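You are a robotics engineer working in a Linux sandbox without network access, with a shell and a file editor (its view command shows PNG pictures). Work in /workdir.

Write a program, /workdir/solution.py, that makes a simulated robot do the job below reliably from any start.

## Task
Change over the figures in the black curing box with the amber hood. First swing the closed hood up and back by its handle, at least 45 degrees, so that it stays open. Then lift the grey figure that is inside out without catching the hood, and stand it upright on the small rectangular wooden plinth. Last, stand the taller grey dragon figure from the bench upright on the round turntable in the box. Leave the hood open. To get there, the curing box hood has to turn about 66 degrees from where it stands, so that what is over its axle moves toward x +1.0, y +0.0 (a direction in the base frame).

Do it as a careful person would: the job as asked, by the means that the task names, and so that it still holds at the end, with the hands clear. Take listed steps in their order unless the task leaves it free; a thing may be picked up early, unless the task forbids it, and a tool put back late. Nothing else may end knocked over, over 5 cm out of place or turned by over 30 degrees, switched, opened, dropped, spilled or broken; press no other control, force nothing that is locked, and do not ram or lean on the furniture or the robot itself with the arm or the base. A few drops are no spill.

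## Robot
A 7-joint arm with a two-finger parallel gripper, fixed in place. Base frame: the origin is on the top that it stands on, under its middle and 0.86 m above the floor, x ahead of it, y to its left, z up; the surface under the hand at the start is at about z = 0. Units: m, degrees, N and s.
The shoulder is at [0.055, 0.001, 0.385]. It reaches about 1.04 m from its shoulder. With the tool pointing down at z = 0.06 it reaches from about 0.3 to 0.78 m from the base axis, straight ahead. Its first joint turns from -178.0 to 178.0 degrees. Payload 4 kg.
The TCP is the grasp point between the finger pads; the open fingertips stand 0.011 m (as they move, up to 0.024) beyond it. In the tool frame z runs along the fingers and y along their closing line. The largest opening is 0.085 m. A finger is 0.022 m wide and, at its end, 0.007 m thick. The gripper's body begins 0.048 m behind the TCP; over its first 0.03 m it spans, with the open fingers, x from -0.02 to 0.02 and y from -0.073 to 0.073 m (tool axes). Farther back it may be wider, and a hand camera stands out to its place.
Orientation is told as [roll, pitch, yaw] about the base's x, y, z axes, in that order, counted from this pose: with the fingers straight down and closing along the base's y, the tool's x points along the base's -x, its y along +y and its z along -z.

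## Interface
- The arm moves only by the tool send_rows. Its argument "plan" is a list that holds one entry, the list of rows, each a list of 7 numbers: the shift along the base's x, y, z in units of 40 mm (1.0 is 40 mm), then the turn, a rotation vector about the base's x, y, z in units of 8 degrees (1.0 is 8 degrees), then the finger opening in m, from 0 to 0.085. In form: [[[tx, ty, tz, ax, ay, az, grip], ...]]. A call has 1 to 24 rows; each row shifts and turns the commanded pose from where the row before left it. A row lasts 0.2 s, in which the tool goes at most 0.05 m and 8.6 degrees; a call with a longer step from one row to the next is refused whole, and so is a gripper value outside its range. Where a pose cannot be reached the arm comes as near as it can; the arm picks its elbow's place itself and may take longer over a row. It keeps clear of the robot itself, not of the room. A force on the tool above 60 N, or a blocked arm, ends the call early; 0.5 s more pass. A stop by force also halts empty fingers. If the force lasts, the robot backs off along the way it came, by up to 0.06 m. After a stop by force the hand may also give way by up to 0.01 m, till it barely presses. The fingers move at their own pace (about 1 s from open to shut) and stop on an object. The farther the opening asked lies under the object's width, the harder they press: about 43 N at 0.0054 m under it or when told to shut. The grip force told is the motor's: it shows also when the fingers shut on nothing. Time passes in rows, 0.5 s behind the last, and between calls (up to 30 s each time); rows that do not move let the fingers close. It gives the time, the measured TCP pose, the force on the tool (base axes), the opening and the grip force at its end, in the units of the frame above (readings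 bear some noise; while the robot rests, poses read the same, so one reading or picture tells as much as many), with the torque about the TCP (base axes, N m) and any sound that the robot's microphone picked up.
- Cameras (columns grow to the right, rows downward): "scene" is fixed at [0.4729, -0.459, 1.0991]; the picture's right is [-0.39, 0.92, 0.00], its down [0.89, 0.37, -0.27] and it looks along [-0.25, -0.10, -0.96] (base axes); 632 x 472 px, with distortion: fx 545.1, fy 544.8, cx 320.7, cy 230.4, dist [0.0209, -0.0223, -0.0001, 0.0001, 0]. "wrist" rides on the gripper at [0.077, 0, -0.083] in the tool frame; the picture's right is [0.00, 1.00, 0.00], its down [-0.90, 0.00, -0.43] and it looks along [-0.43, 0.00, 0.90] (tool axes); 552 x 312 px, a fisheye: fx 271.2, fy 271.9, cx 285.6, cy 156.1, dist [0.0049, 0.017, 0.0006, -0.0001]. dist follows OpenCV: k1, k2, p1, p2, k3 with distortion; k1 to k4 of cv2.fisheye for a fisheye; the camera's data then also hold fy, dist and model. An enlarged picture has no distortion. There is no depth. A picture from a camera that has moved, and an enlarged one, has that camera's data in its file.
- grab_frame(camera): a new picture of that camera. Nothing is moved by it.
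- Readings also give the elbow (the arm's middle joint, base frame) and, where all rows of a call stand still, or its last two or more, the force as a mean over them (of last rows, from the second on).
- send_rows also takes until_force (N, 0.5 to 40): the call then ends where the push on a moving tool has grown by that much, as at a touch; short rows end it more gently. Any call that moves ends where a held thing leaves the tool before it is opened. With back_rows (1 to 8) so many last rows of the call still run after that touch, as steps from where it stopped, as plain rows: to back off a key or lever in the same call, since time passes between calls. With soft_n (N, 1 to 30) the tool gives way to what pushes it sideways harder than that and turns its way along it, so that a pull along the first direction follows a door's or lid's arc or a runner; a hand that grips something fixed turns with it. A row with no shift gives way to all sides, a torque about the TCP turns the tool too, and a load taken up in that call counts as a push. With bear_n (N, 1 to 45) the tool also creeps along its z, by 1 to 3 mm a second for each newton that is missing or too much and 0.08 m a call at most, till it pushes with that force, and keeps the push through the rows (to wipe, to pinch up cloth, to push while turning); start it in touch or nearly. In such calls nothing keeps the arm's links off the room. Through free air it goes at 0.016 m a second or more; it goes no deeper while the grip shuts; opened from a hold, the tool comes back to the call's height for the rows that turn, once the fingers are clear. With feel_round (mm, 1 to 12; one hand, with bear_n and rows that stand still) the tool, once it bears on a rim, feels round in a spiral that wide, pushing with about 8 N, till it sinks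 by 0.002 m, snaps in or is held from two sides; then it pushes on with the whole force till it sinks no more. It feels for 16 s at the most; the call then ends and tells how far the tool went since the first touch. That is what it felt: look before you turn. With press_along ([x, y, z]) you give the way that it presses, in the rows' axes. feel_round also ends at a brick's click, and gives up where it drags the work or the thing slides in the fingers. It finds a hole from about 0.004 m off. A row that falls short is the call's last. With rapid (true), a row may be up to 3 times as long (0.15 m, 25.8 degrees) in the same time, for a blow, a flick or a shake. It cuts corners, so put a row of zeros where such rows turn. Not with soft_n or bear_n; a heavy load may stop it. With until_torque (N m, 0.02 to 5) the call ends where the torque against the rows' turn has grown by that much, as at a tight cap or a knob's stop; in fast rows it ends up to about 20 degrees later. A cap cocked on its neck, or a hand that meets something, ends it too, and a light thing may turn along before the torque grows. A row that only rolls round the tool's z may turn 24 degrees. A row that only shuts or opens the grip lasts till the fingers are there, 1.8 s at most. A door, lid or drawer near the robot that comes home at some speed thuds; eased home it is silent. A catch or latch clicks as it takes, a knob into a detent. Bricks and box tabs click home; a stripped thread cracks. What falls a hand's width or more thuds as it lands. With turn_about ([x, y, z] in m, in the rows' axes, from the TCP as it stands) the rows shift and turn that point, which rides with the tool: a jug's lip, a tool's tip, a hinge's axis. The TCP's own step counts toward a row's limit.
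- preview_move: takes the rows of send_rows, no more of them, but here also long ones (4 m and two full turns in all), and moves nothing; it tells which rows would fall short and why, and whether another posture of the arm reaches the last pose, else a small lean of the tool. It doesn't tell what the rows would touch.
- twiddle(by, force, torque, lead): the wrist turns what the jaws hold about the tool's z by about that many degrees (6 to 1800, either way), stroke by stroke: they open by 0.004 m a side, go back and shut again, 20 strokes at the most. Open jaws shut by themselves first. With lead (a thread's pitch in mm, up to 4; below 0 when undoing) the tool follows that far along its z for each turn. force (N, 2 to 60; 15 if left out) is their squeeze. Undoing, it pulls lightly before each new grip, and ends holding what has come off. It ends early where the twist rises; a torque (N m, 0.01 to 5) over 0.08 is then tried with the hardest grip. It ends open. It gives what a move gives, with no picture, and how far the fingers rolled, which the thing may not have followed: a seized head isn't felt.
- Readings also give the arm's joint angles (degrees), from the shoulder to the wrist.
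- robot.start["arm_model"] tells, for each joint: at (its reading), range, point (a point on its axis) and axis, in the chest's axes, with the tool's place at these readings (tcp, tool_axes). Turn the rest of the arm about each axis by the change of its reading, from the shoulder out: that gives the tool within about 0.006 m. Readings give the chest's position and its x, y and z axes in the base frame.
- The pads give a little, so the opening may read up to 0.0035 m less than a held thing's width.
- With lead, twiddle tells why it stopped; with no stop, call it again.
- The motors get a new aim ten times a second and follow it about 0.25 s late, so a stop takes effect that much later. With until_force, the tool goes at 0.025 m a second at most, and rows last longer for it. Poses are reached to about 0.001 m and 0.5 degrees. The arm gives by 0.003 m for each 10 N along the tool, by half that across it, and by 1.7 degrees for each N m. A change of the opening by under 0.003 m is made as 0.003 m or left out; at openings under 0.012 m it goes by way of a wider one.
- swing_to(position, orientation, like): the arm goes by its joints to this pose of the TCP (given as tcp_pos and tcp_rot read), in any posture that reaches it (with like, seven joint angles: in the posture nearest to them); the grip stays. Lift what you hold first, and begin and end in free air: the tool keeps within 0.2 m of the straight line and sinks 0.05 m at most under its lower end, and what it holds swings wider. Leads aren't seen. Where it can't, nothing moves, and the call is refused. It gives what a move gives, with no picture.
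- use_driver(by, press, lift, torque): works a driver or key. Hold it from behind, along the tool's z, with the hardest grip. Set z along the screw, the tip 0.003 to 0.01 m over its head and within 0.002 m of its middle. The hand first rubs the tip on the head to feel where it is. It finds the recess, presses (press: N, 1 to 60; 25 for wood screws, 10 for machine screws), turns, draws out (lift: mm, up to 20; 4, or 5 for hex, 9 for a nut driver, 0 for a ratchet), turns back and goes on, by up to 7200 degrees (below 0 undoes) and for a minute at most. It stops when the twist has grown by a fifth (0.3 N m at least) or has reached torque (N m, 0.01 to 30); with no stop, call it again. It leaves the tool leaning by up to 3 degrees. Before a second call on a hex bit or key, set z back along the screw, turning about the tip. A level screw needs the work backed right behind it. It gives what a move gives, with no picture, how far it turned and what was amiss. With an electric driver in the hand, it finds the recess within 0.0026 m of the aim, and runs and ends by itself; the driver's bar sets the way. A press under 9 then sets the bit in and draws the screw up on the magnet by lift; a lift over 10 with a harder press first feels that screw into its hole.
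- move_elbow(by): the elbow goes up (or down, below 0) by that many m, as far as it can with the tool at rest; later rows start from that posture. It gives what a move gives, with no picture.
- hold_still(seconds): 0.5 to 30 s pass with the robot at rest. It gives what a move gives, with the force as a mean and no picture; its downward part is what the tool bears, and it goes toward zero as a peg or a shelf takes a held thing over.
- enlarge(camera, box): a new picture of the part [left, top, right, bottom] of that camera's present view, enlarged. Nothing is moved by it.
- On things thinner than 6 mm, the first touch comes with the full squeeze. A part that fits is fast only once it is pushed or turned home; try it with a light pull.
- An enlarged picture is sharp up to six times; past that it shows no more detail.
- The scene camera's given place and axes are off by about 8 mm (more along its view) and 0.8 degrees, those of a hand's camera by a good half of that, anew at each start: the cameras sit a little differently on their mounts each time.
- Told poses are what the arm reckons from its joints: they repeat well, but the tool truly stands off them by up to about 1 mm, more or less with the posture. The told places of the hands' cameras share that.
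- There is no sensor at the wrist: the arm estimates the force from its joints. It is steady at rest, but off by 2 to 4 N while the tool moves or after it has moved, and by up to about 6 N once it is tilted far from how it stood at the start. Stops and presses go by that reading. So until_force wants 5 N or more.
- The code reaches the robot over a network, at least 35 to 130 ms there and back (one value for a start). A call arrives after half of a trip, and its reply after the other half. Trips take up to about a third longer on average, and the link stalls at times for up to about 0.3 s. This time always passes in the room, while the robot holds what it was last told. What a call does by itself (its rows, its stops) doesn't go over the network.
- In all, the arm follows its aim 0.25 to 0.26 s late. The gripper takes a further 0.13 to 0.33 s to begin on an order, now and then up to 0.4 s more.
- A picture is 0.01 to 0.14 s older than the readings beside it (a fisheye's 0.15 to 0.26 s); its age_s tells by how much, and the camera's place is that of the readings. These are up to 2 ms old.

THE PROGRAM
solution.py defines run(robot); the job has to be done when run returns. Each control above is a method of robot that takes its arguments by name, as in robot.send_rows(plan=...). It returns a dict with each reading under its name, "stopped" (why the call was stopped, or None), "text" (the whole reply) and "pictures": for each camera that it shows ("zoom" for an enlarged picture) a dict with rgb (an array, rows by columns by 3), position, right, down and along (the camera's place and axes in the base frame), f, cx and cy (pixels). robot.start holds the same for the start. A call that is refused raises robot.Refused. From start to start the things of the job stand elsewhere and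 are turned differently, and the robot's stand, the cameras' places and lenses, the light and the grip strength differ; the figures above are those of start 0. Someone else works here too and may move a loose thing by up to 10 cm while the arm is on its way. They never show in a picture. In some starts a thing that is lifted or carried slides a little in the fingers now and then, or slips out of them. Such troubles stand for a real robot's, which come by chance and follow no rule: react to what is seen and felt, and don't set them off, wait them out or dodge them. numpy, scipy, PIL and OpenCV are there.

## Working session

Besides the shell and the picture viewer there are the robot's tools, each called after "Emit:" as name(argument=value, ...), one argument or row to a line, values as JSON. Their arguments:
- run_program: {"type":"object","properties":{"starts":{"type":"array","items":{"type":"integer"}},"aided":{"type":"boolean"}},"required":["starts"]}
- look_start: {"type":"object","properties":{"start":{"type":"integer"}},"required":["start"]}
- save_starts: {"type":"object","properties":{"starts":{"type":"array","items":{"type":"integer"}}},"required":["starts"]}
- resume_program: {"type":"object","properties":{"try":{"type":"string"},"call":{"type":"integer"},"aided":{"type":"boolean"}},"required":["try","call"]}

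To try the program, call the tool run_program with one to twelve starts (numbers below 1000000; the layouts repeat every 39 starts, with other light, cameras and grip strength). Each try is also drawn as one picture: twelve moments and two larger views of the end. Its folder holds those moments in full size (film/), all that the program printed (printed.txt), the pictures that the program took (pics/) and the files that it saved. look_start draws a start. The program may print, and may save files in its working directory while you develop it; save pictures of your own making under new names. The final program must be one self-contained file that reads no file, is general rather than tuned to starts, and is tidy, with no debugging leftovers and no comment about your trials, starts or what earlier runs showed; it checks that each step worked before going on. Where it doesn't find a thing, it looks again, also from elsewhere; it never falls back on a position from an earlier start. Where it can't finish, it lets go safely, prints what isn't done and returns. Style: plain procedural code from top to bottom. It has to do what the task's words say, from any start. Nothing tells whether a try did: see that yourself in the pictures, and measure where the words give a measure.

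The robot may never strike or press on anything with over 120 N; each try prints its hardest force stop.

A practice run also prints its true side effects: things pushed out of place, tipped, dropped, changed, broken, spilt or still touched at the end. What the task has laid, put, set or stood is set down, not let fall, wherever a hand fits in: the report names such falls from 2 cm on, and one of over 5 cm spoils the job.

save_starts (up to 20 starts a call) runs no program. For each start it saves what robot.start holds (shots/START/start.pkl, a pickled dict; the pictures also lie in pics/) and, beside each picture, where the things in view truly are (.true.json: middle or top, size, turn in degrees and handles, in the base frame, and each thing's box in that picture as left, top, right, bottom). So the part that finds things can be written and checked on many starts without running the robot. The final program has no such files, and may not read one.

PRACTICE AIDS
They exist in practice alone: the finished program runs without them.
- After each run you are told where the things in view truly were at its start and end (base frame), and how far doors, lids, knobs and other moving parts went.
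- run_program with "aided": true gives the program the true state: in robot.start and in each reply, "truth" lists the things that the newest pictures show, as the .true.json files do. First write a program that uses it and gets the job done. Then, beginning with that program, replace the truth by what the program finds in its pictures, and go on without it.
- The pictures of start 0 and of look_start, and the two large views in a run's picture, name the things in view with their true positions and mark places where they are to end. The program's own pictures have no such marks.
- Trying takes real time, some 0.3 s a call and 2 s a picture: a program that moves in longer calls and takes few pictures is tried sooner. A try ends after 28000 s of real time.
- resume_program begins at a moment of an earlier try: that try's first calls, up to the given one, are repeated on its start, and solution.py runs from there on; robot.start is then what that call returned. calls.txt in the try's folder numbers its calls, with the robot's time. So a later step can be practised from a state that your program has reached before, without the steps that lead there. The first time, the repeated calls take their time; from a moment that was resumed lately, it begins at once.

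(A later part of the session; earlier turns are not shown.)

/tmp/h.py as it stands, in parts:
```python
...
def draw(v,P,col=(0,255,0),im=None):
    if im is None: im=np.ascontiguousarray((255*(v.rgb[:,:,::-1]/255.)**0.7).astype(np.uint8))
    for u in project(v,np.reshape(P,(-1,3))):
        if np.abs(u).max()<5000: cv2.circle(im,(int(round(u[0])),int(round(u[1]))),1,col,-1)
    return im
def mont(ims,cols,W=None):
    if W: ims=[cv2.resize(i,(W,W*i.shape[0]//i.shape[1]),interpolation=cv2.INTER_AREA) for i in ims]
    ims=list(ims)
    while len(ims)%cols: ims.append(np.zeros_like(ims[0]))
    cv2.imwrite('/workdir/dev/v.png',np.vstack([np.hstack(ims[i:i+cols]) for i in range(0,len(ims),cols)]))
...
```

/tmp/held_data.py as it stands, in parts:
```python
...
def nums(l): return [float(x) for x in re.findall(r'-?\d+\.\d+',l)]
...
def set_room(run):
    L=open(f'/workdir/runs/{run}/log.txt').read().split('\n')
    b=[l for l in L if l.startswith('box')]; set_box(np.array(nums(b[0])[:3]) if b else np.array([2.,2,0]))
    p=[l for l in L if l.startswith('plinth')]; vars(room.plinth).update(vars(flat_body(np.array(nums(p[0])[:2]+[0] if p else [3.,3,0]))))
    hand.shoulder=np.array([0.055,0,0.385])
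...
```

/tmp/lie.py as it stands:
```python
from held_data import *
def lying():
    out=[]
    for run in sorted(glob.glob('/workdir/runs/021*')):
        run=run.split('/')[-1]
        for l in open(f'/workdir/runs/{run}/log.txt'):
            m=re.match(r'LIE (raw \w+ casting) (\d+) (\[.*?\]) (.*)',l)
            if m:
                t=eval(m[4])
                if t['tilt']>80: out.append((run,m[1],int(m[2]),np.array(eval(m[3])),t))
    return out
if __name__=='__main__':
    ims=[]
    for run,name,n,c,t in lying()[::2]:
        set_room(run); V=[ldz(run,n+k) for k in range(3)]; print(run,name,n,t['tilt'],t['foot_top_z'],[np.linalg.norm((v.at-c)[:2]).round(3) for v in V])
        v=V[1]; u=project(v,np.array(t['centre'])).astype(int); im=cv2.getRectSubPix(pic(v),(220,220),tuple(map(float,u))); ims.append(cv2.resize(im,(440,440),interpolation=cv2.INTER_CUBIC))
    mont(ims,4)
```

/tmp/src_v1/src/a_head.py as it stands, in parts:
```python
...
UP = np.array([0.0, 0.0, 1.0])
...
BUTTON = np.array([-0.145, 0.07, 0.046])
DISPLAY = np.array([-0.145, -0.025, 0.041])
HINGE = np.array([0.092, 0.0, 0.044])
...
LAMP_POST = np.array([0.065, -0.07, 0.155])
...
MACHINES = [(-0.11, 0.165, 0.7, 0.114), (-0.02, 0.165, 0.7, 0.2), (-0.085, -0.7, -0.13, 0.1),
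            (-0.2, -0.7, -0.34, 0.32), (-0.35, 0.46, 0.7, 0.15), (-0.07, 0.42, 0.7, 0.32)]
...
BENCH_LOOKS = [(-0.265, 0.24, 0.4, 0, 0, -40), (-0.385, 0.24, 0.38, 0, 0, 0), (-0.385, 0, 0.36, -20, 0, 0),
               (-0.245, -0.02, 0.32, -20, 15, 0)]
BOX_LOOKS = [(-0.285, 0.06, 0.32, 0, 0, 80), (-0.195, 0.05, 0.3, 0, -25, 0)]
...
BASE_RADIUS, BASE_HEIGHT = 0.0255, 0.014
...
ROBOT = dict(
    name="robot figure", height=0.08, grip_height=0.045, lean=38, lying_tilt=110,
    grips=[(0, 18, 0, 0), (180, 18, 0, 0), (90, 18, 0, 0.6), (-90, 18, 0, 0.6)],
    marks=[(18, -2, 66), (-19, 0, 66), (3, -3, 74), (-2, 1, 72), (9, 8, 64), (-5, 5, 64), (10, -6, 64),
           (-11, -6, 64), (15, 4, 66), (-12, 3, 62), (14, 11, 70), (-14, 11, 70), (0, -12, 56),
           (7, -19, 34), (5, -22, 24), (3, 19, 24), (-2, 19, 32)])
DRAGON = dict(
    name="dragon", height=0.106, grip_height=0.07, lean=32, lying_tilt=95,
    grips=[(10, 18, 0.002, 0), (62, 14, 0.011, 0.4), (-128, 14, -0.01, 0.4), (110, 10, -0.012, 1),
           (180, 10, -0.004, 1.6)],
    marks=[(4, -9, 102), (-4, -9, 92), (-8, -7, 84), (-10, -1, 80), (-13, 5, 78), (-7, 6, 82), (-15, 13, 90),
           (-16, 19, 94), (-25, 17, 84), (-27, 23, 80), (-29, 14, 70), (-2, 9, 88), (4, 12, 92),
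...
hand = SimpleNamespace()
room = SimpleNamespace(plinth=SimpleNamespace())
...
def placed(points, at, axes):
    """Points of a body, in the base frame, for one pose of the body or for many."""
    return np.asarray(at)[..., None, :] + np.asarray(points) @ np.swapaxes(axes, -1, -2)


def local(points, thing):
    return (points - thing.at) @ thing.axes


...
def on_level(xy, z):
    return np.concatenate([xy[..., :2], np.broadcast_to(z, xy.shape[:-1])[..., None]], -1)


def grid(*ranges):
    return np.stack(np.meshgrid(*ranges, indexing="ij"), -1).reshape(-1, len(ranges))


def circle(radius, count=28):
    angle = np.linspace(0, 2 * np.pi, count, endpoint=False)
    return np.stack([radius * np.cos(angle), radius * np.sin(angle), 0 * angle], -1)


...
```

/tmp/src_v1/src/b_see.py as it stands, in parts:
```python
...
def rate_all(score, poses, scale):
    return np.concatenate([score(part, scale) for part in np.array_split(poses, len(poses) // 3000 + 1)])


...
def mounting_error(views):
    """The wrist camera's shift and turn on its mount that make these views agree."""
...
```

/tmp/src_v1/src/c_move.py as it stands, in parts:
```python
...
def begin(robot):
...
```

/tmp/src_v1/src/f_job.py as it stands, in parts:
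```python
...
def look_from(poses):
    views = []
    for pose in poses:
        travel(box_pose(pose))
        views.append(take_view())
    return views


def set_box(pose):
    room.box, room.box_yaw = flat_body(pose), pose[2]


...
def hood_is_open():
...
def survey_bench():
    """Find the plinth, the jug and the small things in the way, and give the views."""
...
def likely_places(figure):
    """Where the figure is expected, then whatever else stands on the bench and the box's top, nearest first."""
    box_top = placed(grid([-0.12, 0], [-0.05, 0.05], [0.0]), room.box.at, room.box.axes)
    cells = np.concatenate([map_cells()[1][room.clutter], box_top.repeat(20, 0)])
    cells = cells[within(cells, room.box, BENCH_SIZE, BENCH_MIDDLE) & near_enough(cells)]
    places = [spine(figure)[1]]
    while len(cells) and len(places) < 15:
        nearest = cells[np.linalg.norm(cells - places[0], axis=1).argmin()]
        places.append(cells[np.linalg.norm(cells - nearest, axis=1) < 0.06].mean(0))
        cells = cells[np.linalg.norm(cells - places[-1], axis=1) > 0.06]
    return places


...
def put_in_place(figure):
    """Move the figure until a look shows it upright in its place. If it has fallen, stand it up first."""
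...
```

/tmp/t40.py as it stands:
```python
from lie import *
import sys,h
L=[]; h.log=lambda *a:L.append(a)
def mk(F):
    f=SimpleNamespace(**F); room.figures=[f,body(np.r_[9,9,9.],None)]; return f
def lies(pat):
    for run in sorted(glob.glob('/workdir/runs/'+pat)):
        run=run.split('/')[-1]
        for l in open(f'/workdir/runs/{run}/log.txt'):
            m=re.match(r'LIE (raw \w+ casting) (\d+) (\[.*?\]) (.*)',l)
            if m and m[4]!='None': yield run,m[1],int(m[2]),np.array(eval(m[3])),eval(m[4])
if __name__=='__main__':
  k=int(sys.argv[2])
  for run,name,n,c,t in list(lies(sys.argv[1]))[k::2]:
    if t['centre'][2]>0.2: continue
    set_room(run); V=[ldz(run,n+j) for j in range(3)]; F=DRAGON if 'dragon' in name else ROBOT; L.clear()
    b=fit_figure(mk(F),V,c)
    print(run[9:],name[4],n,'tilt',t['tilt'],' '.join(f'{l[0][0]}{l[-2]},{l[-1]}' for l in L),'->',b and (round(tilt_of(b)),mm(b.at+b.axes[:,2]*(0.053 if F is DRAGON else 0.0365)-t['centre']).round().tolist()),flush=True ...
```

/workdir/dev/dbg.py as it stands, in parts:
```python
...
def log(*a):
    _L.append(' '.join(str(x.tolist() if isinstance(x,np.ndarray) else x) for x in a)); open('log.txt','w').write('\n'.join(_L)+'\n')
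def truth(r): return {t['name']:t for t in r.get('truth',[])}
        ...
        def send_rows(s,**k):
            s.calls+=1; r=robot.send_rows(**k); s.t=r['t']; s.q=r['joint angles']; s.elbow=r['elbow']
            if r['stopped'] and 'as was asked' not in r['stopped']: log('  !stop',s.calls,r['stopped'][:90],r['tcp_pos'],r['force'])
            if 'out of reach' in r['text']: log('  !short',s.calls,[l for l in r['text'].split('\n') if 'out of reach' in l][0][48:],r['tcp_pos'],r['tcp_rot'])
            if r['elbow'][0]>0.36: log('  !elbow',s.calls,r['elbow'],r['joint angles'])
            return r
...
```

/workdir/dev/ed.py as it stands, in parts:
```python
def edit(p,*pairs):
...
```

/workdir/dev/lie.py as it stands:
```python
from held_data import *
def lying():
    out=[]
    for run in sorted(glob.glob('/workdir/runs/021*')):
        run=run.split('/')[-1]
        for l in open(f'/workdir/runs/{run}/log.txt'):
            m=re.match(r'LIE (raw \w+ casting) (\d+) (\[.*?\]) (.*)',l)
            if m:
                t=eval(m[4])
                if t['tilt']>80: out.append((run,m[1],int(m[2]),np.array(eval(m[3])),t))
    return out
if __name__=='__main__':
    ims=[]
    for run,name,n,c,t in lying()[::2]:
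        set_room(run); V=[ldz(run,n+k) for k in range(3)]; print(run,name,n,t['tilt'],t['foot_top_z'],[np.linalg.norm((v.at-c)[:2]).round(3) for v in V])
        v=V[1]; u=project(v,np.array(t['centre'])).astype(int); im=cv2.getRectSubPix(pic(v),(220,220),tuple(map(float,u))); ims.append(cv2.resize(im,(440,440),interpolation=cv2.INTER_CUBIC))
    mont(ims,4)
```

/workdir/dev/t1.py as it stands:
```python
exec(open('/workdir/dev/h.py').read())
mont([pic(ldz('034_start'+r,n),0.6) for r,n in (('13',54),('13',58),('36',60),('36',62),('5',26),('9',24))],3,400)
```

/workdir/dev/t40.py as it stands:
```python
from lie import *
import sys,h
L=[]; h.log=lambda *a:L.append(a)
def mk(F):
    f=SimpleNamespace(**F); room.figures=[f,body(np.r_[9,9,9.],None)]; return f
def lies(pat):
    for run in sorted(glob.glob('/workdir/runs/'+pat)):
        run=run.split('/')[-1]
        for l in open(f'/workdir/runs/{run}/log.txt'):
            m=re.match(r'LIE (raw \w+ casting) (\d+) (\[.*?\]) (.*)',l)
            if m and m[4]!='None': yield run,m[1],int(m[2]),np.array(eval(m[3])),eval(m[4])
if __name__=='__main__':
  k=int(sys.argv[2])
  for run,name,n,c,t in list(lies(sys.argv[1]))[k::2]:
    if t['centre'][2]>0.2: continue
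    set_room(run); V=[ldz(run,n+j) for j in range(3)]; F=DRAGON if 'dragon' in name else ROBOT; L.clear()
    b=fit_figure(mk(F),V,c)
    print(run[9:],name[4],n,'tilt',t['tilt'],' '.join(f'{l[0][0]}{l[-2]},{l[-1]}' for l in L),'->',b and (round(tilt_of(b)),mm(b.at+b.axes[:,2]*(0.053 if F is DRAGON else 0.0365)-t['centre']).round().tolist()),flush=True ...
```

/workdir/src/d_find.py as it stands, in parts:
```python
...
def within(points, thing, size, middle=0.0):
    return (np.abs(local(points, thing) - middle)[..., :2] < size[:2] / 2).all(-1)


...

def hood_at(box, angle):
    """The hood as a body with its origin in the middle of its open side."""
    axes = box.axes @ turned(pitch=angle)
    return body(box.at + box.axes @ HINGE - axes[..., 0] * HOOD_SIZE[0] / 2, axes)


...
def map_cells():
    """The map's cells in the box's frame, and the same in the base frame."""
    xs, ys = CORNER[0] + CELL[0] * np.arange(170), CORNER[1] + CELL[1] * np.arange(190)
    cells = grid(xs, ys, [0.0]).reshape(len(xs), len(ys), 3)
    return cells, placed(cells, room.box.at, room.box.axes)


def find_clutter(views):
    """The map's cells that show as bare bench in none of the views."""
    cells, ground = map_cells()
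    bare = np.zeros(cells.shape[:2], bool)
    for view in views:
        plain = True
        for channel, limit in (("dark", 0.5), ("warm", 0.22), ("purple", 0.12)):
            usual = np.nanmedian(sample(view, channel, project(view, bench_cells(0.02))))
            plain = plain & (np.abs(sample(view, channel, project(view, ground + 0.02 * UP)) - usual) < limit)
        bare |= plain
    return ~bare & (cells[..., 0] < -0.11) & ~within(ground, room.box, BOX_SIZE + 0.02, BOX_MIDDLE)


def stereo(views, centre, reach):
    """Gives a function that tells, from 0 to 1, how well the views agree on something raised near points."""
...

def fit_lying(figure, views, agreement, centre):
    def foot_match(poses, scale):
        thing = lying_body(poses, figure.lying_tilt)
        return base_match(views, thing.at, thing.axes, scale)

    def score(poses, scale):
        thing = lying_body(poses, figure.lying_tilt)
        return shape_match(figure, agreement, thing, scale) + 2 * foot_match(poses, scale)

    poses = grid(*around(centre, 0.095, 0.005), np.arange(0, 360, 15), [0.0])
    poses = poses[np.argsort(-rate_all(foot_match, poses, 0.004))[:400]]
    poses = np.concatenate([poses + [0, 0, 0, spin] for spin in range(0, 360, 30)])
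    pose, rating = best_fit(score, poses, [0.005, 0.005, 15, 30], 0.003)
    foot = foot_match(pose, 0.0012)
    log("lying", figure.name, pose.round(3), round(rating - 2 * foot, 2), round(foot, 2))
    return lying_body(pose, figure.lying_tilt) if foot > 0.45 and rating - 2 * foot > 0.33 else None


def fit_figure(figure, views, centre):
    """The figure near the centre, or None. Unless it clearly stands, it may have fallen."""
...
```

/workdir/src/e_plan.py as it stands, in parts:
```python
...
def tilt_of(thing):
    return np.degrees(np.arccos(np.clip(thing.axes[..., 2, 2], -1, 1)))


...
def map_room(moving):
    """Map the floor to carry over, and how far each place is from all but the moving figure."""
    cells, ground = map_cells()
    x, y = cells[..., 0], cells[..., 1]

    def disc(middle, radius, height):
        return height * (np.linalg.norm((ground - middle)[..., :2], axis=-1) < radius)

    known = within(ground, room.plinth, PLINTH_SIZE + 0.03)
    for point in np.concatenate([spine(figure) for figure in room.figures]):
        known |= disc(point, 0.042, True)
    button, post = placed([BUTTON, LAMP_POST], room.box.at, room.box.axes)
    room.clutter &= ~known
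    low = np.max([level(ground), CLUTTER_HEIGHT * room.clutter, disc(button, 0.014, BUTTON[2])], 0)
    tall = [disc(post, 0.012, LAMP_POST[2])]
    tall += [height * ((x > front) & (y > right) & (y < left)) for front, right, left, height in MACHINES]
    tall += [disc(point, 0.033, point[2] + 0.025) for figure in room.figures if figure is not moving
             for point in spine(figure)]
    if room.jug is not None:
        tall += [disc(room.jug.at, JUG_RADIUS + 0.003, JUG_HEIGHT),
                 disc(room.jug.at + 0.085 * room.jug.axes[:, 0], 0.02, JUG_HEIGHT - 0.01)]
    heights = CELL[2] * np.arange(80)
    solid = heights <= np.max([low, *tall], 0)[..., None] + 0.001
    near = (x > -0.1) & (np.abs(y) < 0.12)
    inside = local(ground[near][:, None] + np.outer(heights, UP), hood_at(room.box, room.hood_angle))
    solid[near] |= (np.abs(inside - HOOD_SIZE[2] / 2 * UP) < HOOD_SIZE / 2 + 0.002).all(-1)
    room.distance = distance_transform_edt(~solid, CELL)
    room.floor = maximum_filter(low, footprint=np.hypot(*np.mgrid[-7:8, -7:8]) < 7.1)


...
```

Emit:
run_program(
  starts=[5,9,13,16,34,36],
  aided=true,
)

```text
start 5: the program ran to its end; ended at 134 s after 106 calls; force stops 0; side effects: casting tipped; casting was dropped, not set down; picture: runs/035_start5/film.png
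truly, at the start (base frame, m): curing box hood middle [0.464, -0.64, 0.125], turned to -0.0 degrees (shut 0.0, open 85.0); statue plinth middle [0.11, -0.724, 0.013], turned -178.0 degrees; raw dragon casting middle [0.153, -0.822, 0.053], turned 5.0 degrees; water jug middle [0.145, -0.33, 0.073], turned -90.0 degrees
truly, at the end (base frame, m): curing box hood middle [0.603, -0.64, 0.158], turned to 71.0 degrees (shut 0.0, open 85.0); raw robot casting middle [0.221, -0.676, 0.017], turned -102.0 degrees; statue plinth middle [0.11, -0.724, 0.013], turned -178.0 degrees; raw dragon casting middle [0.153, -0.822, 0.053], turned 5.0 degrees; curing box turntable top top [0.465, -0.64, 0.048], turned -87.0 degrees; curing box start button middle [0.32, -0.57, 0.043], slid to -0.0 (shut 0.0, open 0.002); bright paint pot middle [0.285, -0.831, 0.023], turned 0.0 degrees; paint mixer shake button middle [0.415, -0.83, 0.063], slid to -0.0 (shut 0.0, open 0.002); bright paint pot middle [0.285, -0.881, 0.023], turned 0.0 degrees; curing box turntable middle [0.465, -0.64, 0.045], turned to -2.9 degrees (shut 0.0, open 360.0); badge press lever middle [0.348, -1.05, 0.331], turned to -0.0 degrees (shut 0.0, open 35.0); sponge middle [0.065, -0.831, 0.016]; bright paint pot middle [0.285, -0.931, 0.023], turned 0.0 degrees; paint mixer spinning cup middle [0.485, -0.86, 0.069], turned to 0.0 degrees (shut 0.0, open 360.0); badge press ram middle [0.37, -1.05, 0.183], slid to -0.0 (shut 0.0, open 0.087); ultrasonic bath start button middle [0.392, -0.365, 0.103], slid to -0.0 (shut 0.0, open 0.002)
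truly, parts that move: curing box hood turns from 0 (shut) to 85 (open) degrees: -0 at the start, -0 to 73.5 on the way, 71 at the end; ultrasonic bath start button slides from 0 (shut) to 2 (open) mm: -0 at the start, -0 to -0 on the way, -0 at the end; ultrasonic bath time knob turns from 0 (shut) to 60 (open) degrees: 0 at the start, 0 to 0 on the way, 0 at the end; curing box start button slides from 0 (shut) to 2 (open) mm: -0 at the start, -0 to -0 on the way, -0 at the end; paint mixer shake button slides from 0 (shut) to 2 (open) mm: -0 at the start, -0 to -0 on the way, -0 at the end; badge press lever turns from 0 (shut) to 35 (open) degrees: -0 at the start, -0 to -0 on the way, -0 at the end; paint mixer spinning cup turns from 0 (shut) to 360 (open) degrees: 0 at the start, 0 to 0 on the way, 0 at the end; badge press ram slides from 0 (shut) to 87 (open) mm: -0 at the start, -0 to -0 on the way, -0 at the end

start 9: the program ran to its end; ended at 144 s after 109 calls; force stops 0; side effects: none; picture: runs/035_start9/film.png
truly, at the start (base frame, m): curing box hood middle [0.464, -0.69, 0.125], turned to -0.0 degrees (shut 0.0, open 85.0); statue plinth middle [-0.001, -0.521, 0.013], turned 175.0 degrees; raw dragon casting middle [0.251, -0.591, 0.053], turned 154.0 degrees; water jug middle [0.145, -0.38, 0.073], turned -90.0 degrees; ultrasonic bath time knob middle [0.39, -0.36, 0.109], turned to 0.0 degrees (shut 0.0, open 60.0); ultrasonic bath start button middle [0.392, -0.415, 0.103], slid to -0.0 (shut 0.0, open 0.002); pickup winder wire spool middle [0.175, -0.126, 0.076], turned to 0.0 degrees (shut 0.0, open 360.0)
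truly, at the end (base frame, m): curing box hood middle [0.606, -0.69, 0.157], turned to 72.6 degrees (shut 0.0, open 85.0); raw robot casting middle [0.384, -0.722, 0.081], turned 7.0 degrees; statue plinth middle [-0.001, -0.521, 0.013], turned 175.0 degrees; raw dragon casting middle [0.251, -0.591, 0.053], turned 154.0 degrees; curing box turntable top top [0.465, -0.69, 0.048], turned -94.0 degrees; curing box turntable middle [0.465, -0.69, 0.045], turned to 4.2 degrees (shut 0.0, open 360.0); paint mixer shake button middle [0.415, -0.88, 0.063], slid to -0.0 (shut 0.0, open 0.002); paint mixer spinning cup middle [0.485, -0.91, 0.069], turned to 0.0 degrees (shut 0.0, open 360.0); curing box start button middle [0.32, -0.62, 0.043], slid to -0.0 (shut 0.0, open 0.002); bright paint pot middle [0.244, -0.82, 0.023], turned 0.0 degrees; bright paint pot middle [0.244, -0.87, 0.023], turned 0.0 degrees; badge press lever middle [0.348, -1.1, 0.331], turned to -0.0 degrees (shut 0.0, open 35.0); bright paint pot middle [0.244, -0.92, 0.023], turned 0.0 degrees; badge press ram middle [0.37, -1.1, 0.183], slid to -0.0 (shut 0.0, open 0.087); ultrasonic bath start button middle [0.392, -0.415, 0.103], slid to -0.0 (shut 0.0, open 0.002); bright paint pot middle [0.652, -0.585, 0.583], turned -80.0 degrees
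truly, parts that move: curing box hood turns from 0 (shut) to 85 (open) degrees: -0 at the start, -0 to 74.6 on the way, 72.6 at the end; ultrasonic bath time knob turns from 0 (shut) to 60 (open) degrees: 0 at the start, 0 to 0 on the way, 0 at the end; ultrasonic bath start button slides from 0 (shut) to 2 (open) mm: -0 at the start, -0 to -0 on the way, -0 at the end; pickup winder wire spool turns from 0 (shut) to 360 (open) degrees: 0 at the start, 0 to 0 on the way, 0 at the end; curing box start button slides from 0 (shut) to 2 (open) mm: -0 at the start, -0 to -0 on the way, -0 at the end; paint mixer shake button slides from 0 (shut) to 2 (open) mm: -0 at the start, -0 to -0 on the way, -0 at the end; badge press lever turns from 0 (shut) to 35 (open) degrees: -0 at the start, -0 to -0 on the way, -0 at the end; paint mixer spinning cup turns from 0 (shut) to 360 (open) degrees: 0 at the start, 0 to 0 on the way, 0 at the end

start 13: the program ran to its end; ended at 283 s after 221 calls; force stops 0; side effects: none; picture: runs/035_start13/film.png
truly, at the start (base frame, m): curing box hood middle [0.464, -0.64, 0.125], turned to -0.0 degrees (shut 0.0, open 85.0); statue plinth middle [0.1, -0.795, 0.013], turned -122.0 degrees; raw dragon casting middle [0.039, -0.508, 0.053], turned -153.0 degrees; water jug middle [0.145, -0.33, 0.073], turned -90.0 degrees
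truly, at the end (base frame, m): curing box hood middle [0.603, -0.64, 0.158], turned to 71.2 degrees (shut 0.0, open 85.0); raw robot casting middle [0.101, -0.793, 0.061], turned -39.0 degrees; statue plinth middle [0.1, -0.795, 0.013], turned -122.0 degrees; raw dragon casting middle [0.37, -0.664, 0.093], turned -133.0 degrees; curing box turntable top top [0.465, -0.64, 0.048], turned -94.0 degrees; curing box turntable middle [0.465, -0.64, 0.045], turned to 4.0 degrees (shut 0.0, open 360.0); paint mixer shake button middle [0.415, -0.83, 0.063], slid to -0.0 (shut 0.0, open 0.002); curing box start button middle [0.32, -0.57, 0.043], slid to -0.0 (shut 0.0, open 0.002); paint mixer spinning cup middle [0.485, -0.86, 0.069], turned to 0.0 degrees (shut 0.0, open 360.0); bright paint pot middle [0.199, -0.77, 0.023], turned 0.0 degrees; badge press lever middle [0.348, -1.05, 0.331], turned to -0.0 degrees (shut 0.0, open 35.0); bright paint pot middle [0.199, -0.82, 0.023], turned 0.0 degrees; ultrasonic bath start button middle [0.392, -0.365, 0.103], slid to -0.0 (shut 0.0, open 0.002); bright paint pot middle [0.652, -0.621, 0.583], turned -106.0 degrees; bright paint pot middle [0.652, -0.578, 0.583], turned -93.0 degrees; badge press ram middle [0.37, -1.05, 0.183], slid to -0.0 (shut 0.0, open 0.087)
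truly, parts that move: curing box hood turns from 0 (shut) to 85 (open) degrees: -0 at the start, -0 to 73.1 on the way, 71.2 at the end; ultrasonic bath start button slides from 0 (shut) to 2 (open) mm: -0 at the start, -0 to -0 on the way, -0 at the end; ultrasonic bath time knob turns from 0 (shut) to 60 (open) degrees: 0 at the start, 0 to 0 on the way, 0 at the end; curing box start button slides from 0 (shut) to 2 (open) mm: -0 at the start, -0 to -0 on the way, -0 at the end; pickup winder wire spool turns from 0 (shut) to 360 (open) degrees: 0 at the start, 0 to 0 on the way, 0 at the end; paint mixer shake button slides from 0 (shut) to 2 (open) mm: -0 at the start, -0 to -0 on the way, -0 at the end; badge press lever turns from 0 (shut) to 35 (open) degrees: -0 at the start, -0 to -0 on the way, -0 at the end; paint mixer spinning cup turns from 0 (shut) to 360 (open) degrees: 0 at the start, 0 to 0 on the way, 0 at the end

start 16: the program ran to its end; ended at 286 s after 222 calls; force stops 0; side effects: none; picture: runs/035_start16/film.png
truly, at the start (base frame, m): curing box hood middle [0.464, -0.69, 0.125], turned to -0.0 degrees (shut 0.0, open 85.0); statue plinth middle [0.008, -0.71, 0.013], turned 99.0 degrees; raw dragon casting middle [0.084, -0.529, 0.053], turned 159.0 degrees; water jug middle [0.145, -0.38, 0.073], turned -90.0 degrees
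truly, at the end (base frame, m): curing box hood middle [0.603, -0.69, 0.158], turned to 71.2 degrees (shut 0.0, open 85.0); raw robot casting middle [0.007, -0.709, 0.061], turned -44.0 degrees; statue plinth middle [0.008, -0.71, 0.013], turned 99.0 degrees; raw dragon casting middle [0.371, -0.698, 0.093], turned 36.0 degrees; curing box turntable top top [0.465, -0.69, 0.048], turned -61.0 degrees; curing box turntable middle [0.465, -0.69, 0.045], turned to -28.6 degrees (shut 0.0, open 360.0); paint mixer shake button middle [0.415, -0.88, 0.063], slid to -0.0 (shut 0.0, open 0.002); curing box start button middle [0.32, -0.62, 0.043], slid to -0.0 (shut 0.0, open 0.002); paint mixer spinning cup middle [0.485, -0.91, 0.069], turned to 0.0 degrees (shut 0.0, open 360.0); bright paint pot middle [0.285, -0.887, 0.023], turned 0.0 degrees; ultrasonic bath start button middle [0.392, -0.415, 0.103], slid to -0.0 (shut 0.0, open 0.002); bright paint pot middle [0.285, -0.937, 0.023], turned 0.0 degrees; badge press lever middle [0.348, -1.1, 0.331], turned to -0.0 degrees (shut 0.0, open 35.0); cleaning tank middle [0.52, -0.42, 0.118], turned 0.0 degrees; badge press ram middle [0.37, -1.1, 0.183], slid to -0.0 (shut 0.0, open 0.087); bright paint pot middle [0.285, -0.987, 0.023], turned 0.0 degrees
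truly, parts that move: curing box hood turns from 0 (shut) to 85 (open) degrees: -0 at the start, -0 to 73.2 on the way, 71.2 at the end; ultrasonic bath start button slides from 0 (shut) to 2 (open) mm: -0 at the start, -0 to -0 on the way, -0 at the end; ultrasonic bath time knob turns from 0 (shut) to 60 (open) degrees: 0 at the start, 0 to 0 on the way, 0 at the end; curing box start button slides from 0 (shut) to 2 (open) mm: -0 at the start, -0 to -0 on the way, -0 at the end; paint mixer shake button slides from 0 (shut) to 2 (open) mm: -0 at the start, -0 to -0 on the way, -0 at the end; badge press lever turns from 0 (shut) to 35 (open) degrees: -0 at the start, -0 to -0 on the way, -0 at the end; paint mixer spinning cup turns from 0 (shut) to 360 (open) degrees: 0 at the start, 0 to 0 on the way, 0 at the end; badge press ram slides from 0 (shut) to 87 (open) mm: -0 at the start, -0 to -0 on the way, -0 at the end

start 34: the program ran to its end; ended at 136 s after 106 calls; force stops 0; side effects: none; picture: runs/035_start34/film.png
truly, at the start (base frame, m): curing box hood middle [0.464, -0.64, 0.125], turned to -0.0 degrees (shut 0.0, open 85.0); statue plinth middle [0.049, -0.572, 0.013], turned -174.0 degrees; raw dragon casting middle [0.13, -0.687, 0.053], turned -76.0 degrees; water jug middle [0.145, -0.33, 0.073], turned -90.0 degrees
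truly, at the end (base frame, m): curing box hood middle [0.603, -0.64, 0.158], turned to 70.9 degrees (shut 0.0, open 85.0); raw robot casting middle [0.398, -0.664, 0.083], turned -143.0 degrees; statue plinth middle [0.049, -0.572, 0.013], turned -174.0 degrees; raw dragon casting middle [0.13, -0.687, 0.053], turned -76.0 degrees; curing box turntable top top [0.465, -0.64, 0.048], turned -62.0 degrees; curing box turntable middle [0.465, -0.64, 0.045], turned to -27.7 degrees (shut 0.0, open 360.0); paint mixer shake button middle [0.415, -0.83, 0.063], slid to -0.0 (shut 0.0, open 0.002); paint mixer spinning cup middle [0.485, -0.86, 0.069], turned to 0.0 degrees (shut 0.0, open 360.0); curing box start button middle [0.32, -0.57, 0.043], slid to -0.0 (shut 0.0, open 0.002); bright paint pot middle [0.245, -0.77, 0.023], turned 0.0 degrees; bright paint pot middle [0.245, -0.82, 0.023], turned 0.0 degrees; bright paint pot middle [0.652, -0.578, 0.583], turned -93.0 degrees; badge press lever middle [0.348, -1.05, 0.331], turned to -0.0 degrees (shut 0.0, open 35.0); ultrasonic bath start button middle [0.392, -0.365, 0.103], slid to -0.0 (shut 0.0, open 0.002); bright paint pot middle [0.652, -0.535, 0.583], turned -80.0 degrees; cleaning tank middle [0.52, -0.37, 0.118], turned 0.0 degrees
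truly, parts that move: curing box hood turns from 0 (shut) to 85 (open) degrees: -0 at the start, -0 to 72.8 on the way, 70.9 at the end; ultrasonic bath start button slides from 0 (shut) to 2 (open) mm: -0 at the start, -0 to -0 on the way, -0 at the end; ultrasonic bath time knob turns from 0 (shut) to 60 (open) degrees: 0 at the start, 0 to 0 on the way, 0 at the end; curing box start button slides from 0 (shut) to 2 (open) mm: -0 at the start, -0 to -0 on the way, -0 at the end; paint mixer shake button slides from 0 (shut) to 2 (open) mm: -0 at the start, -0 to -0 on the way, -0 at the end; badge press lever turns from 0 (shut) to 35 (open) degrees: -0 at the start, -0 to -0 on the way, -0 at the end; paint mixer spinning cup turns from 0 (shut) to 360 (open) degrees: 0 at the start, 0 to 0 on the way, 0 at the end; badge press ram slides from 0 (shut) to 87 (open) mm: -0 at the start, -0 to -0 on the way, -0 at the end

start 36: the program ran to its end; ended at 323 s after 241 calls; force stops 0; side effects: none; picture: runs/035_start36/film.png
truly, at the start (base frame, m): curing box hood middle [0.464, -0.64, 0.125], turned to -0.0 degrees (shut 0.0, open 85.0); statue plinth middle [0.167, -0.864, 0.013], turned -103.0 degrees; raw dragon casting middle [0.044, -0.757, 0.053], turned 10.0 degrees; water jug middle [0.145, -0.33, 0.073], turned -90.0 degrees; ultrasonic bath start button middle [0.392, -0.365, 0.103], slid to -0.0 (shut 0.0, open 0.002); ultrasonic bath time knob middle [0.39, -0.31, 0.109], turned to 0.0 degrees (shut 0.0, open 60.0); curing box start button middle [0.32, -0.57, 0.043], slid to -0.0 (shut 0.0, open 0.002)
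truly, at the end (base frame, m): curing box hood middle [0.608, -0.64, 0.156], turned to 73.4 degrees (shut 0.0, open 85.0); raw robot casting middle [0.169, -0.863, 0.061], turned -7.0 degrees; statue plinth middle [0.167, -0.864, 0.013], turned -102.0 degrees; raw dragon casting middle [0.379, -0.656, 0.093], turned 45.0 degrees; curing box turntable top top [0.465, -0.64, 0.048], turned -89.0 degrees; curing box turntable middle [0.465, -0.64, 0.045], turned to -0.6 degrees (shut 0.0, open 360.0); paint mixer shake button middle [0.415, -0.83, 0.063], slid to -0.0 (shut 0.0, open 0.002); curing box start button middle [0.32, -0.57, 0.043], slid to -0.0 (shut 0.0, open 0.002); paint mixer spinning cup middle [0.485, -0.86, 0.069], turned to 0.0 degrees (shut 0.0, open 360.0); bright paint pot middle [0.285, -0.86, 0.023], turned 0.0 degrees; ultrasonic bath start button middle [0.392, -0.365, 0.103], slid to -0.0 (shut 0.0, open 0.002); badge press lever middle [0.348, -1.05, 0.331], turned to -0.0 degrees (shut 0.0, open 35.0); cleaning tank middle [0.52, -0.37, 0.118], turned 0.0 degrees; bright paint pot middle [0.285, -0.91, 0.023], turned 0.0 degrees; bright paint pot middle [0.652, -0.535, 0.583], turned -80.0 degrees; badge press ram middle [0.37, -1.05, 0.183], slid to -0.0 (shut 0.0, open 0.087)
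truly, parts that move: curing box hood turns from 0 (shut) to 85 (open) degrees: -0 at the start, -0 to 75.1 on the way, 73.4 at the end; ultrasonic bath start button slides from 0 (shut) to 2 (open) mm: -0 at the start, -0 to -0 on the way, -0 at the end; ultrasonic bath time knob turns from 0 (shut) to 60 (open) degrees: 0 at the start, 0 to 0 on the way, 0 at the end; curing box start button slides from 0 (shut) to 2 (open) mm: -0 at the start, -0 to -0 on the way, -0 at the end; paint mixer shake button slides from 0 (shut) to 2 (open) mm: -0 at the start, -0 to -0 on the way, -0 at the end; badge press lever turns from 0 (shut) to 35 (open) degrees: -0 at the start, -0 to -0 on the way, -0 at the end; paint mixer spinning cup turns from 0 (shut) to 360 (open) degrees: 0 at the start, 0 to 0 on the way, 0 at the end; badge press ram slides from 0 (shut) to 87 (open) mm: -0 at the start, -0 to -0 on the way, -0 at the end
```

```bash
cd /workdir
cat > /tmp/e.py <<'E'
import sys; sys.path.insert(0,'/workdir/dev')
from ed import edit
edit('a_head.py',('DISPLAY = np.array([-0.145, -0.025, 0.041])','DISPLAY, DISPLAY_SIZE = np.array([-0.145, -0.025, 0.041]), np.array([0.03, 0.09, 0.0])'))
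edit('d_find.py',('''np.arange(0, 360, 15), [0.0])
    poses = poses[np.argsort(-rate_all(foot_match''','''np.arange(0, 360, 15), [0.0])
    poses = poses[~within(poses[:, :3], room.box, DISPLAY_SIZE + 0.03, DISPLAY)]
    poses = poses[np.argsort(-rate_all(foot_match'''),('rating - 2 * foot > 0.33','rating - 2 * foot > 0.26'))
E
python3 /tmp/e.py; cat > dev/t41.py <<'E'
from t40 import *
k=int(sys.argv[1]); out=[]
def triples(run):
    LL=open(f'/workdir/runs/{run}/log.txt').read().split('\n')
    for i,l in enumerate(LL):
        if l.startswith('fit'):
            n=int([x for x in LL[:i] if x.startswith('    z')][-1].split()[0][1:]); yield n,l
for run,lo,step in (('032_start1026',62,2),('034_start13',54,1),('034_start36',59,2),('034_start5',23,2)):
    set_room(run); R=[]
    for n,l in [t for t in triples(run) if t[0]>lo][::step][k::2]:
        V=[ldz(run,n-j) for j in range(3)]; F=DRAGON if 'dragon' in l else ROBOT; L.clear()
        f=mk(F)
        if F is DRAGON: room.figures[1].at=room.plinth.at+0.025*UP
        b=fit_figure(f,V,np.array(nums(l)[:2]+[0])); R.append(f"{n}:"+' '.join(f'{l[0][0]}{l[-2]:.2f},{l[-1]:.2f}' for l in L).replace('0.','.')+('' if b is None else f' FOUND{round(tilt_of(b))}'))
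    print(run,' | '.join(R),flush=True)
E
cd dev; for k in 0 1; do (python3 t41.py $k; python3 t40.py '035*' $k) > /tmp/o$k 2>&1 & done; wait; sort /tmp/o0 /tmp/o1 | sed 's/\(0\.[0-9][0-9]\)[0-9]*/\1/g'
```

```text
032_start1026 64:f.17,.41 l.49,.23 | 80:f.24,.43 l.37,.30 | 92:f.39,.60 l.40,.57 FOUND95 | 104:f.13,.48 l.06,.51 | 120:f.29,.49 l.56,.19 | 132:f.31,.52 l.40,.33 | 144:f.29,.51 l.36,.38 | 156:f.37,.50 l-.02,.54
032_start1026 74:f.36,.54 l.38,.24 | 86:f.38,.58 l.15,.60 | 98:f.18,.53 l-.04,.54 | 110:f.18,.39 l.55,.29 | 126:f.25,.43 l.16,.35 | 138:f.28,.53 l.40,.33 | 150:f.35,.55 l.41,.42 | 162:f.13,.36 l.54,.30
034_start13 62:f.52,1.04 l.38,.24 FOUND13 | 68:f.27,.72 l.21,.19 | 78:f.51,.94 l.48,.22 FOUND13 | 84:f.64,1.04 l.37,.20 FOUND13
034_start13 65:f.33,.68 l.44,.20 | 71:f.63,.95 l.41,.17 FOUND14 | 81:f.10,.54 l.06,.30
034_start36 67:f.56,.60 l.45,.19 | 83:f.48,.63 l.44,.26
034_start36 73:f.46,.49 l.20,.30
034_start5 31:f.20,.39 l.34,.28 | 47:f.49,.75 l.21,.24
034_start5 37:f.18,.45 l.30,.27
13 d 55 tilt 0 f0.56,0.92 l0.45,0.18 -> (0, [-2.0, -3.0, 0.0])
13 d 58 tilt 0 f0.54,0.82 l0.44,0.19 -> (0, [-2.0, -2.0, 0.0])
13 d 61 tilt 0 f0.63,1.0 l0.27,0.28 -> (0, [-2.0, -2.0, 0.0])
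16 d 55 tilt 0 f0.58,0.91 l0.35,0.31 -> (9, [3.0, -0.0, 3.0])
16 d 58 tilt 0 f0.60,0.95 l0.42,0.28 -> (0, [0.0, -1.0, 0.0])
16 d 61 tilt 0 f0.61,0.9 l0.42,0.22 -> (0, [-1.0, -1.0, 0.0])
34 r 23 tilt 17 f0.67,1.07 l0.33,0.15 -> (16, [-1.0, -1.0, -1.0])
34 r 26 tilt 17 f0.73,1.14 l0.22,0.19 -> (17, [-1.0, 1.0, -1.0])
34 r 29 tilt 17 f0.81,1.15 -> (16, [-0.0, -1.0, -1.0])
36 d 59 tilt 0 f0.60,0.9 l0.41,0.32 -> (0, [4.0, 4.0, 0.0])
36 d 62 tilt 0 f0.62,0.91 l0.41,0.22 -> (0, [0.0, 2.0, 0.0])
36 d 65 tilt 0 f0.60,0.88 l0.46,0.23 -> (0, [1.0, 3.0, 0.0])
5 r 23 tilt 111 f0.25,0.44 l0.33,0.3 -> None
5 r 26 tilt 111 f0.37,0.8 l0.54,0.51 -> (110, [-2.0, 0.0, -2.0])
5 r 29 tilt 111 f0.33,0.77 l0.52,0.53 -> (110, [-1.0, 2.0, -2.0])
9 r 23 tilt 10 f0.74,1.15 -> (9, [3.0, 0.0, -1.0])
9 r 26 tilt 10 f0.74,1.13 l0.41,0.27 -> (9, [2.0, 1.0, -1.0])
9 r 29 tilt 10 f0.80,1.15 -> (9, [3.0, 0.0, -1.0])
```

```bash
cd /workdir; grep -A3 "z092" runs/032_start1026/log.txt | cut -c1-100; cat > dev/t1.py <<'E'
from t40 import *
run='032_start1026'; set_room(run); V=[ldz(run,92-j) for j in range(3)]; f=mk(DRAGON); room.figures[1].at=room.plinth.at+0.025*UP
l=[x for x in open(f'/workdir/runs/{run}/log.txt').read().split('z092')[1].split('\n') if x.startswith('fit')][0]
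b=fit_figure(f,V,np.array(nums(l)[:2]+[0])); print(L)
mont([draw(v,np.r_[placed(np.array(f.marks)/1000,b.at,b.axes),placed(circle(BASE_RADIUS),b.at,b.axes)]) for v in V[:2]],2)
E
cd dev; python3 t1.py
```

```text
    z092 call 307 t 367.5
fit dragon [0.373, -0.499, 186.0] 0.39 0.6
lying dragon [0.413, -0.493, 175.8, 93.0] 0.06 0.43
    z093 call 310 t 374.9
[('fit', 'dragon', array([  0.373,  -0.499, 186.   ]), np.float32(0.39), np.float64(0.6)), ('lying', 'dragon', array([ 0.398, -0.465,  0.75 , 69.   ]), np.float64(0.4), np.float64(0.57))]
```

View /workdir/dev/v.png

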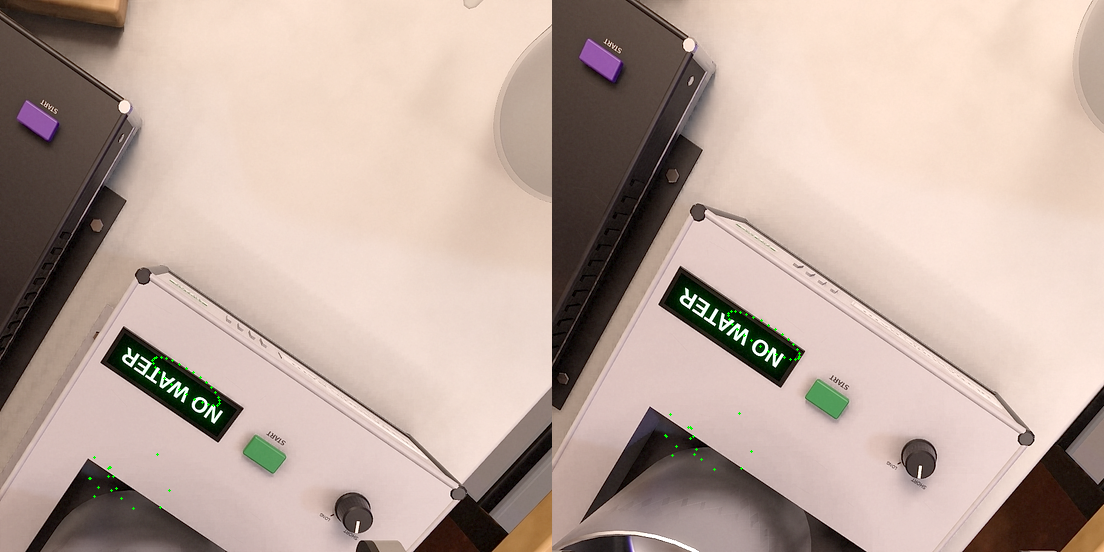

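```bash
cd /workdir; cat > /tmp/e.py <<'E'
import sys; sys.path.insert(0,'/workdir/dev')
from ed import edit
edit('d_find.py',('''def hood_at(box, angle):''','''def machine_height(points):
    x, y, _ = np.moveaxis(local(points, room.box), -1, 0)
    return np.max([height * ((x > front) & (y > right) & (y < left)) for front, right, left, height in MACHINES], 0)


def hood_at(box, angle):'''),
('''    poses = poses[~within(poses[:, :3], room.box, DISPLAY_SIZE + 0.03, DISPLAY)]
''','''    feet = on_level(poses, 0.0)
    poses = poses[(machine_height(feet) == 0) & ~within(feet, room.box, DISPLAY_SIZE + 0.03, DISPLAY)]
'''),
('''def fit_lying(figure, views, agreement, centre):
''','''def fit_lying(figure, views, agreement, centre):
    """The dark displays of the box and the machines look like a base on its side, so they are left out."""
'''))
edit('e_plan.py',('''    cells, ground = map_cells()
    x, y = cells[..., 0], cells[..., 1]
''','''    cells, ground = map_cells()
'''),('''    tall = [disc(post, 0.012, LAMP_POST[2])]
    tall += [height * ((x > front) & (y > right) & (y < left)) for front, right, left, height in MACHINES]
''','''    tall = [machine_height(ground), disc(post, 0.012, LAMP_POST[2])]
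'''),('near = (x > -0.1) & (np.abs(y) < 0.12)','near = (cells[..., 0] > -0.1) & (np.abs(cells[..., 1]) < 0.12)'))
edit('f_job.py',('grid([-0.12, 0], [-0.05, 0.05], [0.0])','grid([-0.12, 0], [-0.09, 0, 0.09], [0.0])'),('len(places) < 15','len(places) < 17'))
E
python3 /tmp/e.py; cat > dev/g3.py <<'E'

# ---- resume shim: hood open, figures anywhere
def _run(robot):
    r=robot.grab_frame(camera='wrist'); st=dict(robot.send_rows(plan=[[[0,0,0,0,0,0,0.085]]])); st['pictures']=r['pictures']; type(robot).start=st
    begin(robot); T=truth(robot.grab_frame(camera='scene')); T.update(truth(r)); set_box(np.array([0.465,T['curing box hood']['pivot'][1],0]))
    hand.lens.error=mounting_error(look_from(BENCH_LOOKS+BOX_LOOKS)); hood_is_open(); survey_bench(); T.update(truth(robot.grab_frame(camera='scene')))
    def guess(n):
        c=np.r_[T[n]['centre'][:2],0]; return room.box.at+[-0.04,0,0.05] if c[0]>0.33 else c+[0.02,0.02,0]
    rf = SimpleNamespace(**ROBOT, at=guess('raw robot casting'), axes=np.eye(3), goal=room.plinth, tried=[])
    dragon = SimpleNamespace(**DRAGON, at=guess('raw dragon casting'), axes=np.eye(3), goal=room.box, tried=[])
    room.figures=[rf,dragon]
    try:
        put_in_place(rf if np.linalg.norm(rf.at-room.plinth.at)>0.05 else dragon)
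    except RuntimeError as e: log('ERR',e)
E
dev/mk.sh dev/g3.py; for r in 034_start13:59 034_start5:28 034_start9:71 035_start34:31; do grep "z0${r#*:} " runs/${r%:*}/log.txt | cut -c1-40; done
```

```text
1279 solution.py
    z059 call 208 t 278.9 tt -98.0
    z028 call 97 t 125.5 tt -65.0
    z071 call 253 t 345.9 tt -55.0
    z031 call 106 t 136.0 tt -62.0
```

Emit:
resume_program(
  try="034_start13",
  call=208,
  aided=true,
)

```text
start 13: the program ran to its end; ended at 372 s after 77 calls; force stops 0; side effects: none; picture: runs/036_start13/film.png
truly, at the start (base frame, m): curing box hood middle [0.464, -0.64, 0.125], turned to -0.0 degrees (shut 0.0, open 85.0); statue plinth middle [0.1, -0.795, 0.013], turned -122.0 degrees; raw dragon casting middle [0.039, -0.508, 0.053], turned -153.0 degrees; water jug middle [0.145, -0.33, 0.073], turned -90.0 degrees
truly, at the end (base frame, m): curing box hood middle [0.604, -0.64, 0.158], turned to 71.7 degrees (shut 0.0, open 85.0); raw robot casting middle [0.1, -0.79, 0.061], turned -28.0 degrees; statue plinth middle [0.1, -0.795, 0.013], turned -122.0 degrees; raw dragon casting middle [0.465, -0.639, 0.101], turned -137.0 degrees; curing box turntable top top [0.465, -0.64, 0.048], turned -98.0 degrees; curing box turntable middle [0.465, -0.64, 0.045], turned to 7.7 degrees (shut 0.0, open 360.0); paint mixer shake button middle [0.415, -0.83, 0.063], slid to -0.0 (shut 0.0, open 0.002); paint mixer spinning cup middle [0.485, -0.86, 0.069], turned to 0.0 degrees (shut 0.0, open 360.0); curing box start button middle [0.32, -0.57, 0.043], slid to -0.0 (shut 0.0, open 0.002); bright paint pot middle [0.652, -0.621, 0.583], turned -106.0 degrees; bright paint pot middle [0.652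, -0.578, 0.583], turned -93.0 degrees; bright paint pot middle [0.652, -0.535, 0.583], turned -80.0 degrees; cleaning tank middle [0.52, -0.37, 0.118], turned 0.0 degrees; bright paint pot middle [0.652, -0.492, 0.583], turned -67.0 degrees; bright paint pot middle [0.652, -0.449, 0.583], turned -104.0 degrees; badge press lever middle [0.348, -1.05, 0.331], turned to -0.0 degrees (shut 0.0, open 35.0)
truly, parts that move: curing box hood turns from 0 (shut) to 85 (open) degrees: -0 at the start, -0 to 73.8 on the way, 71.7 at the end; ultrasonic bath start button slides from 0 (shut) to 2 (open) mm: -0 at the start, -0 to -0 on the way, -0 at the end; ultrasonic bath time knob turns from 0 (shut) to 60 (open) degrees: 0 at the start, 0 to 0 on the way, 0 at the end; curing box start button slides from 0 (shut) to 2 (open) mm: -0 at the start, -0 to -0 on the way, -0 at the end; paint mixer shake button slides from 0 (shut) to 2 (open) mm: -0 at the start, -0 to -0 on the way, -0 at the end; badge press lever turns from 0 (shut) to 35 (open) degrees: -0 at the start, -0 to -0 on the way, -0 at the end; paint mixer spinning cup turns from 0 (shut) to 360 (open) degrees: 0 at the start, 0 to 0 on the way, 0 at the end; badge press ram slides from 0 (shut) to 87 (open) mm: -0 at the start, -0 to -0 on the way, -0 at the end
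```

Emit:
resume_program(
  try="034_start5",
  call=97,
  aided=true,
)

```text
start 5: the program ran to its end; ended at 440 s after 260 calls; force stops 0; side effects: none; picture: runs/037_start5/film.png
truly, at the start (base frame, m): curing box hood middle [0.464, -0.64, 0.125], turned to -0.0 degrees (shut 0.0, open 85.0); statue plinth middle [0.11, -0.724, 0.013], turned -178.0 degrees; raw dragon casting middle [0.153, -0.822, 0.053], turned 5.0 degrees; water jug middle [0.145, -0.33, 0.073], turned -90.0 degrees
truly, at the end (base frame, m): curing box hood middle [0.603, -0.64, 0.158], turned to 70.9 degrees (shut 0.0, open 85.0); raw robot casting middle [0.111, -0.724, 0.061], turned 160.0 degrees; statue plinth middle [0.11, -0.724, 0.013], turned -178.0 degrees; raw dragon casting middle [0.153, -0.822, 0.053], turned 5.0 degrees; curing box turntable top top [0.465, -0.64, 0.048], turned -65.0 degrees; sponge middle [0.065, -0.831, 0.016]; bright paint pot middle [0.285, -0.831, 0.023], turned 0.0 degrees; badge press lever middle [0.348, -1.05, 0.331], turned to -0.0 degrees (shut 0.0, open 35.0); bright paint pot middle [0.285, -0.881, 0.023], turned 0.0 degrees; bright paint pot middle [0.285, -0.931, 0.023], turned 0.0 degrees; paint mixer shake button middle [0.415, -0.83, 0.063], slid to -0.0 (shut 0.0, open 0.002); badge press ram middle [0.37, -1.05, 0.183], slid to -0.0 (shut 0.0, open 0.087); curing box start button middle [0.32, -0.57, 0.043], slid to -0.0 (shut 0.0, open 0.002); badge blank middle [0.185, -1.01, 0.003], turned -90.0 degrees; paint mixer spinning cup middle [0.485, -0.86, 0.069], turned to 0.0 degrees (shut 0.0, open 360.0); curing box turntable middle [0.465, -0.64, 0.045], turned to -24.6 degrees (shut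 0.0, open 360.0)
truly, parts that move: curing box hood turns from 0 (shut) to 85 (open) degrees: -0 at the start, -0 to 73.6 on the way, 70.9 at the end; ultrasonic bath start button slides from 0 (shut) to 2 (open) mm: -0 at the start, -0 to -0 on the way, -0 at the end; ultrasonic bath time knob turns from 0 (shut) to 60 (open) degrees: 0 at the start, 0 to 0 on the way, 0 at the end; curing box start button slides from 0 (shut) to 2 (open) mm: -0 at the start, -0 to -0 on the way, -0 at the end; paint mixer shake button slides from 0 (shut) to 2 (open) mm: -0 at the start, -0 to -0 on the way, -0 at the end; badge press lever turns from 0 (shut) to 35 (open) degrees: -0 at the start, -0 to -0 on the way, -0 at the end; paint mixer spinning cup turns from 0 (shut) to 360 (open) degrees: 0 at the start, 0 to 0 on the way, 0 at the end; badge press ram slides from 0 (shut) to 87 (open) mm: -0 at the start, -0 to -0 on the way, -0 at the end
```

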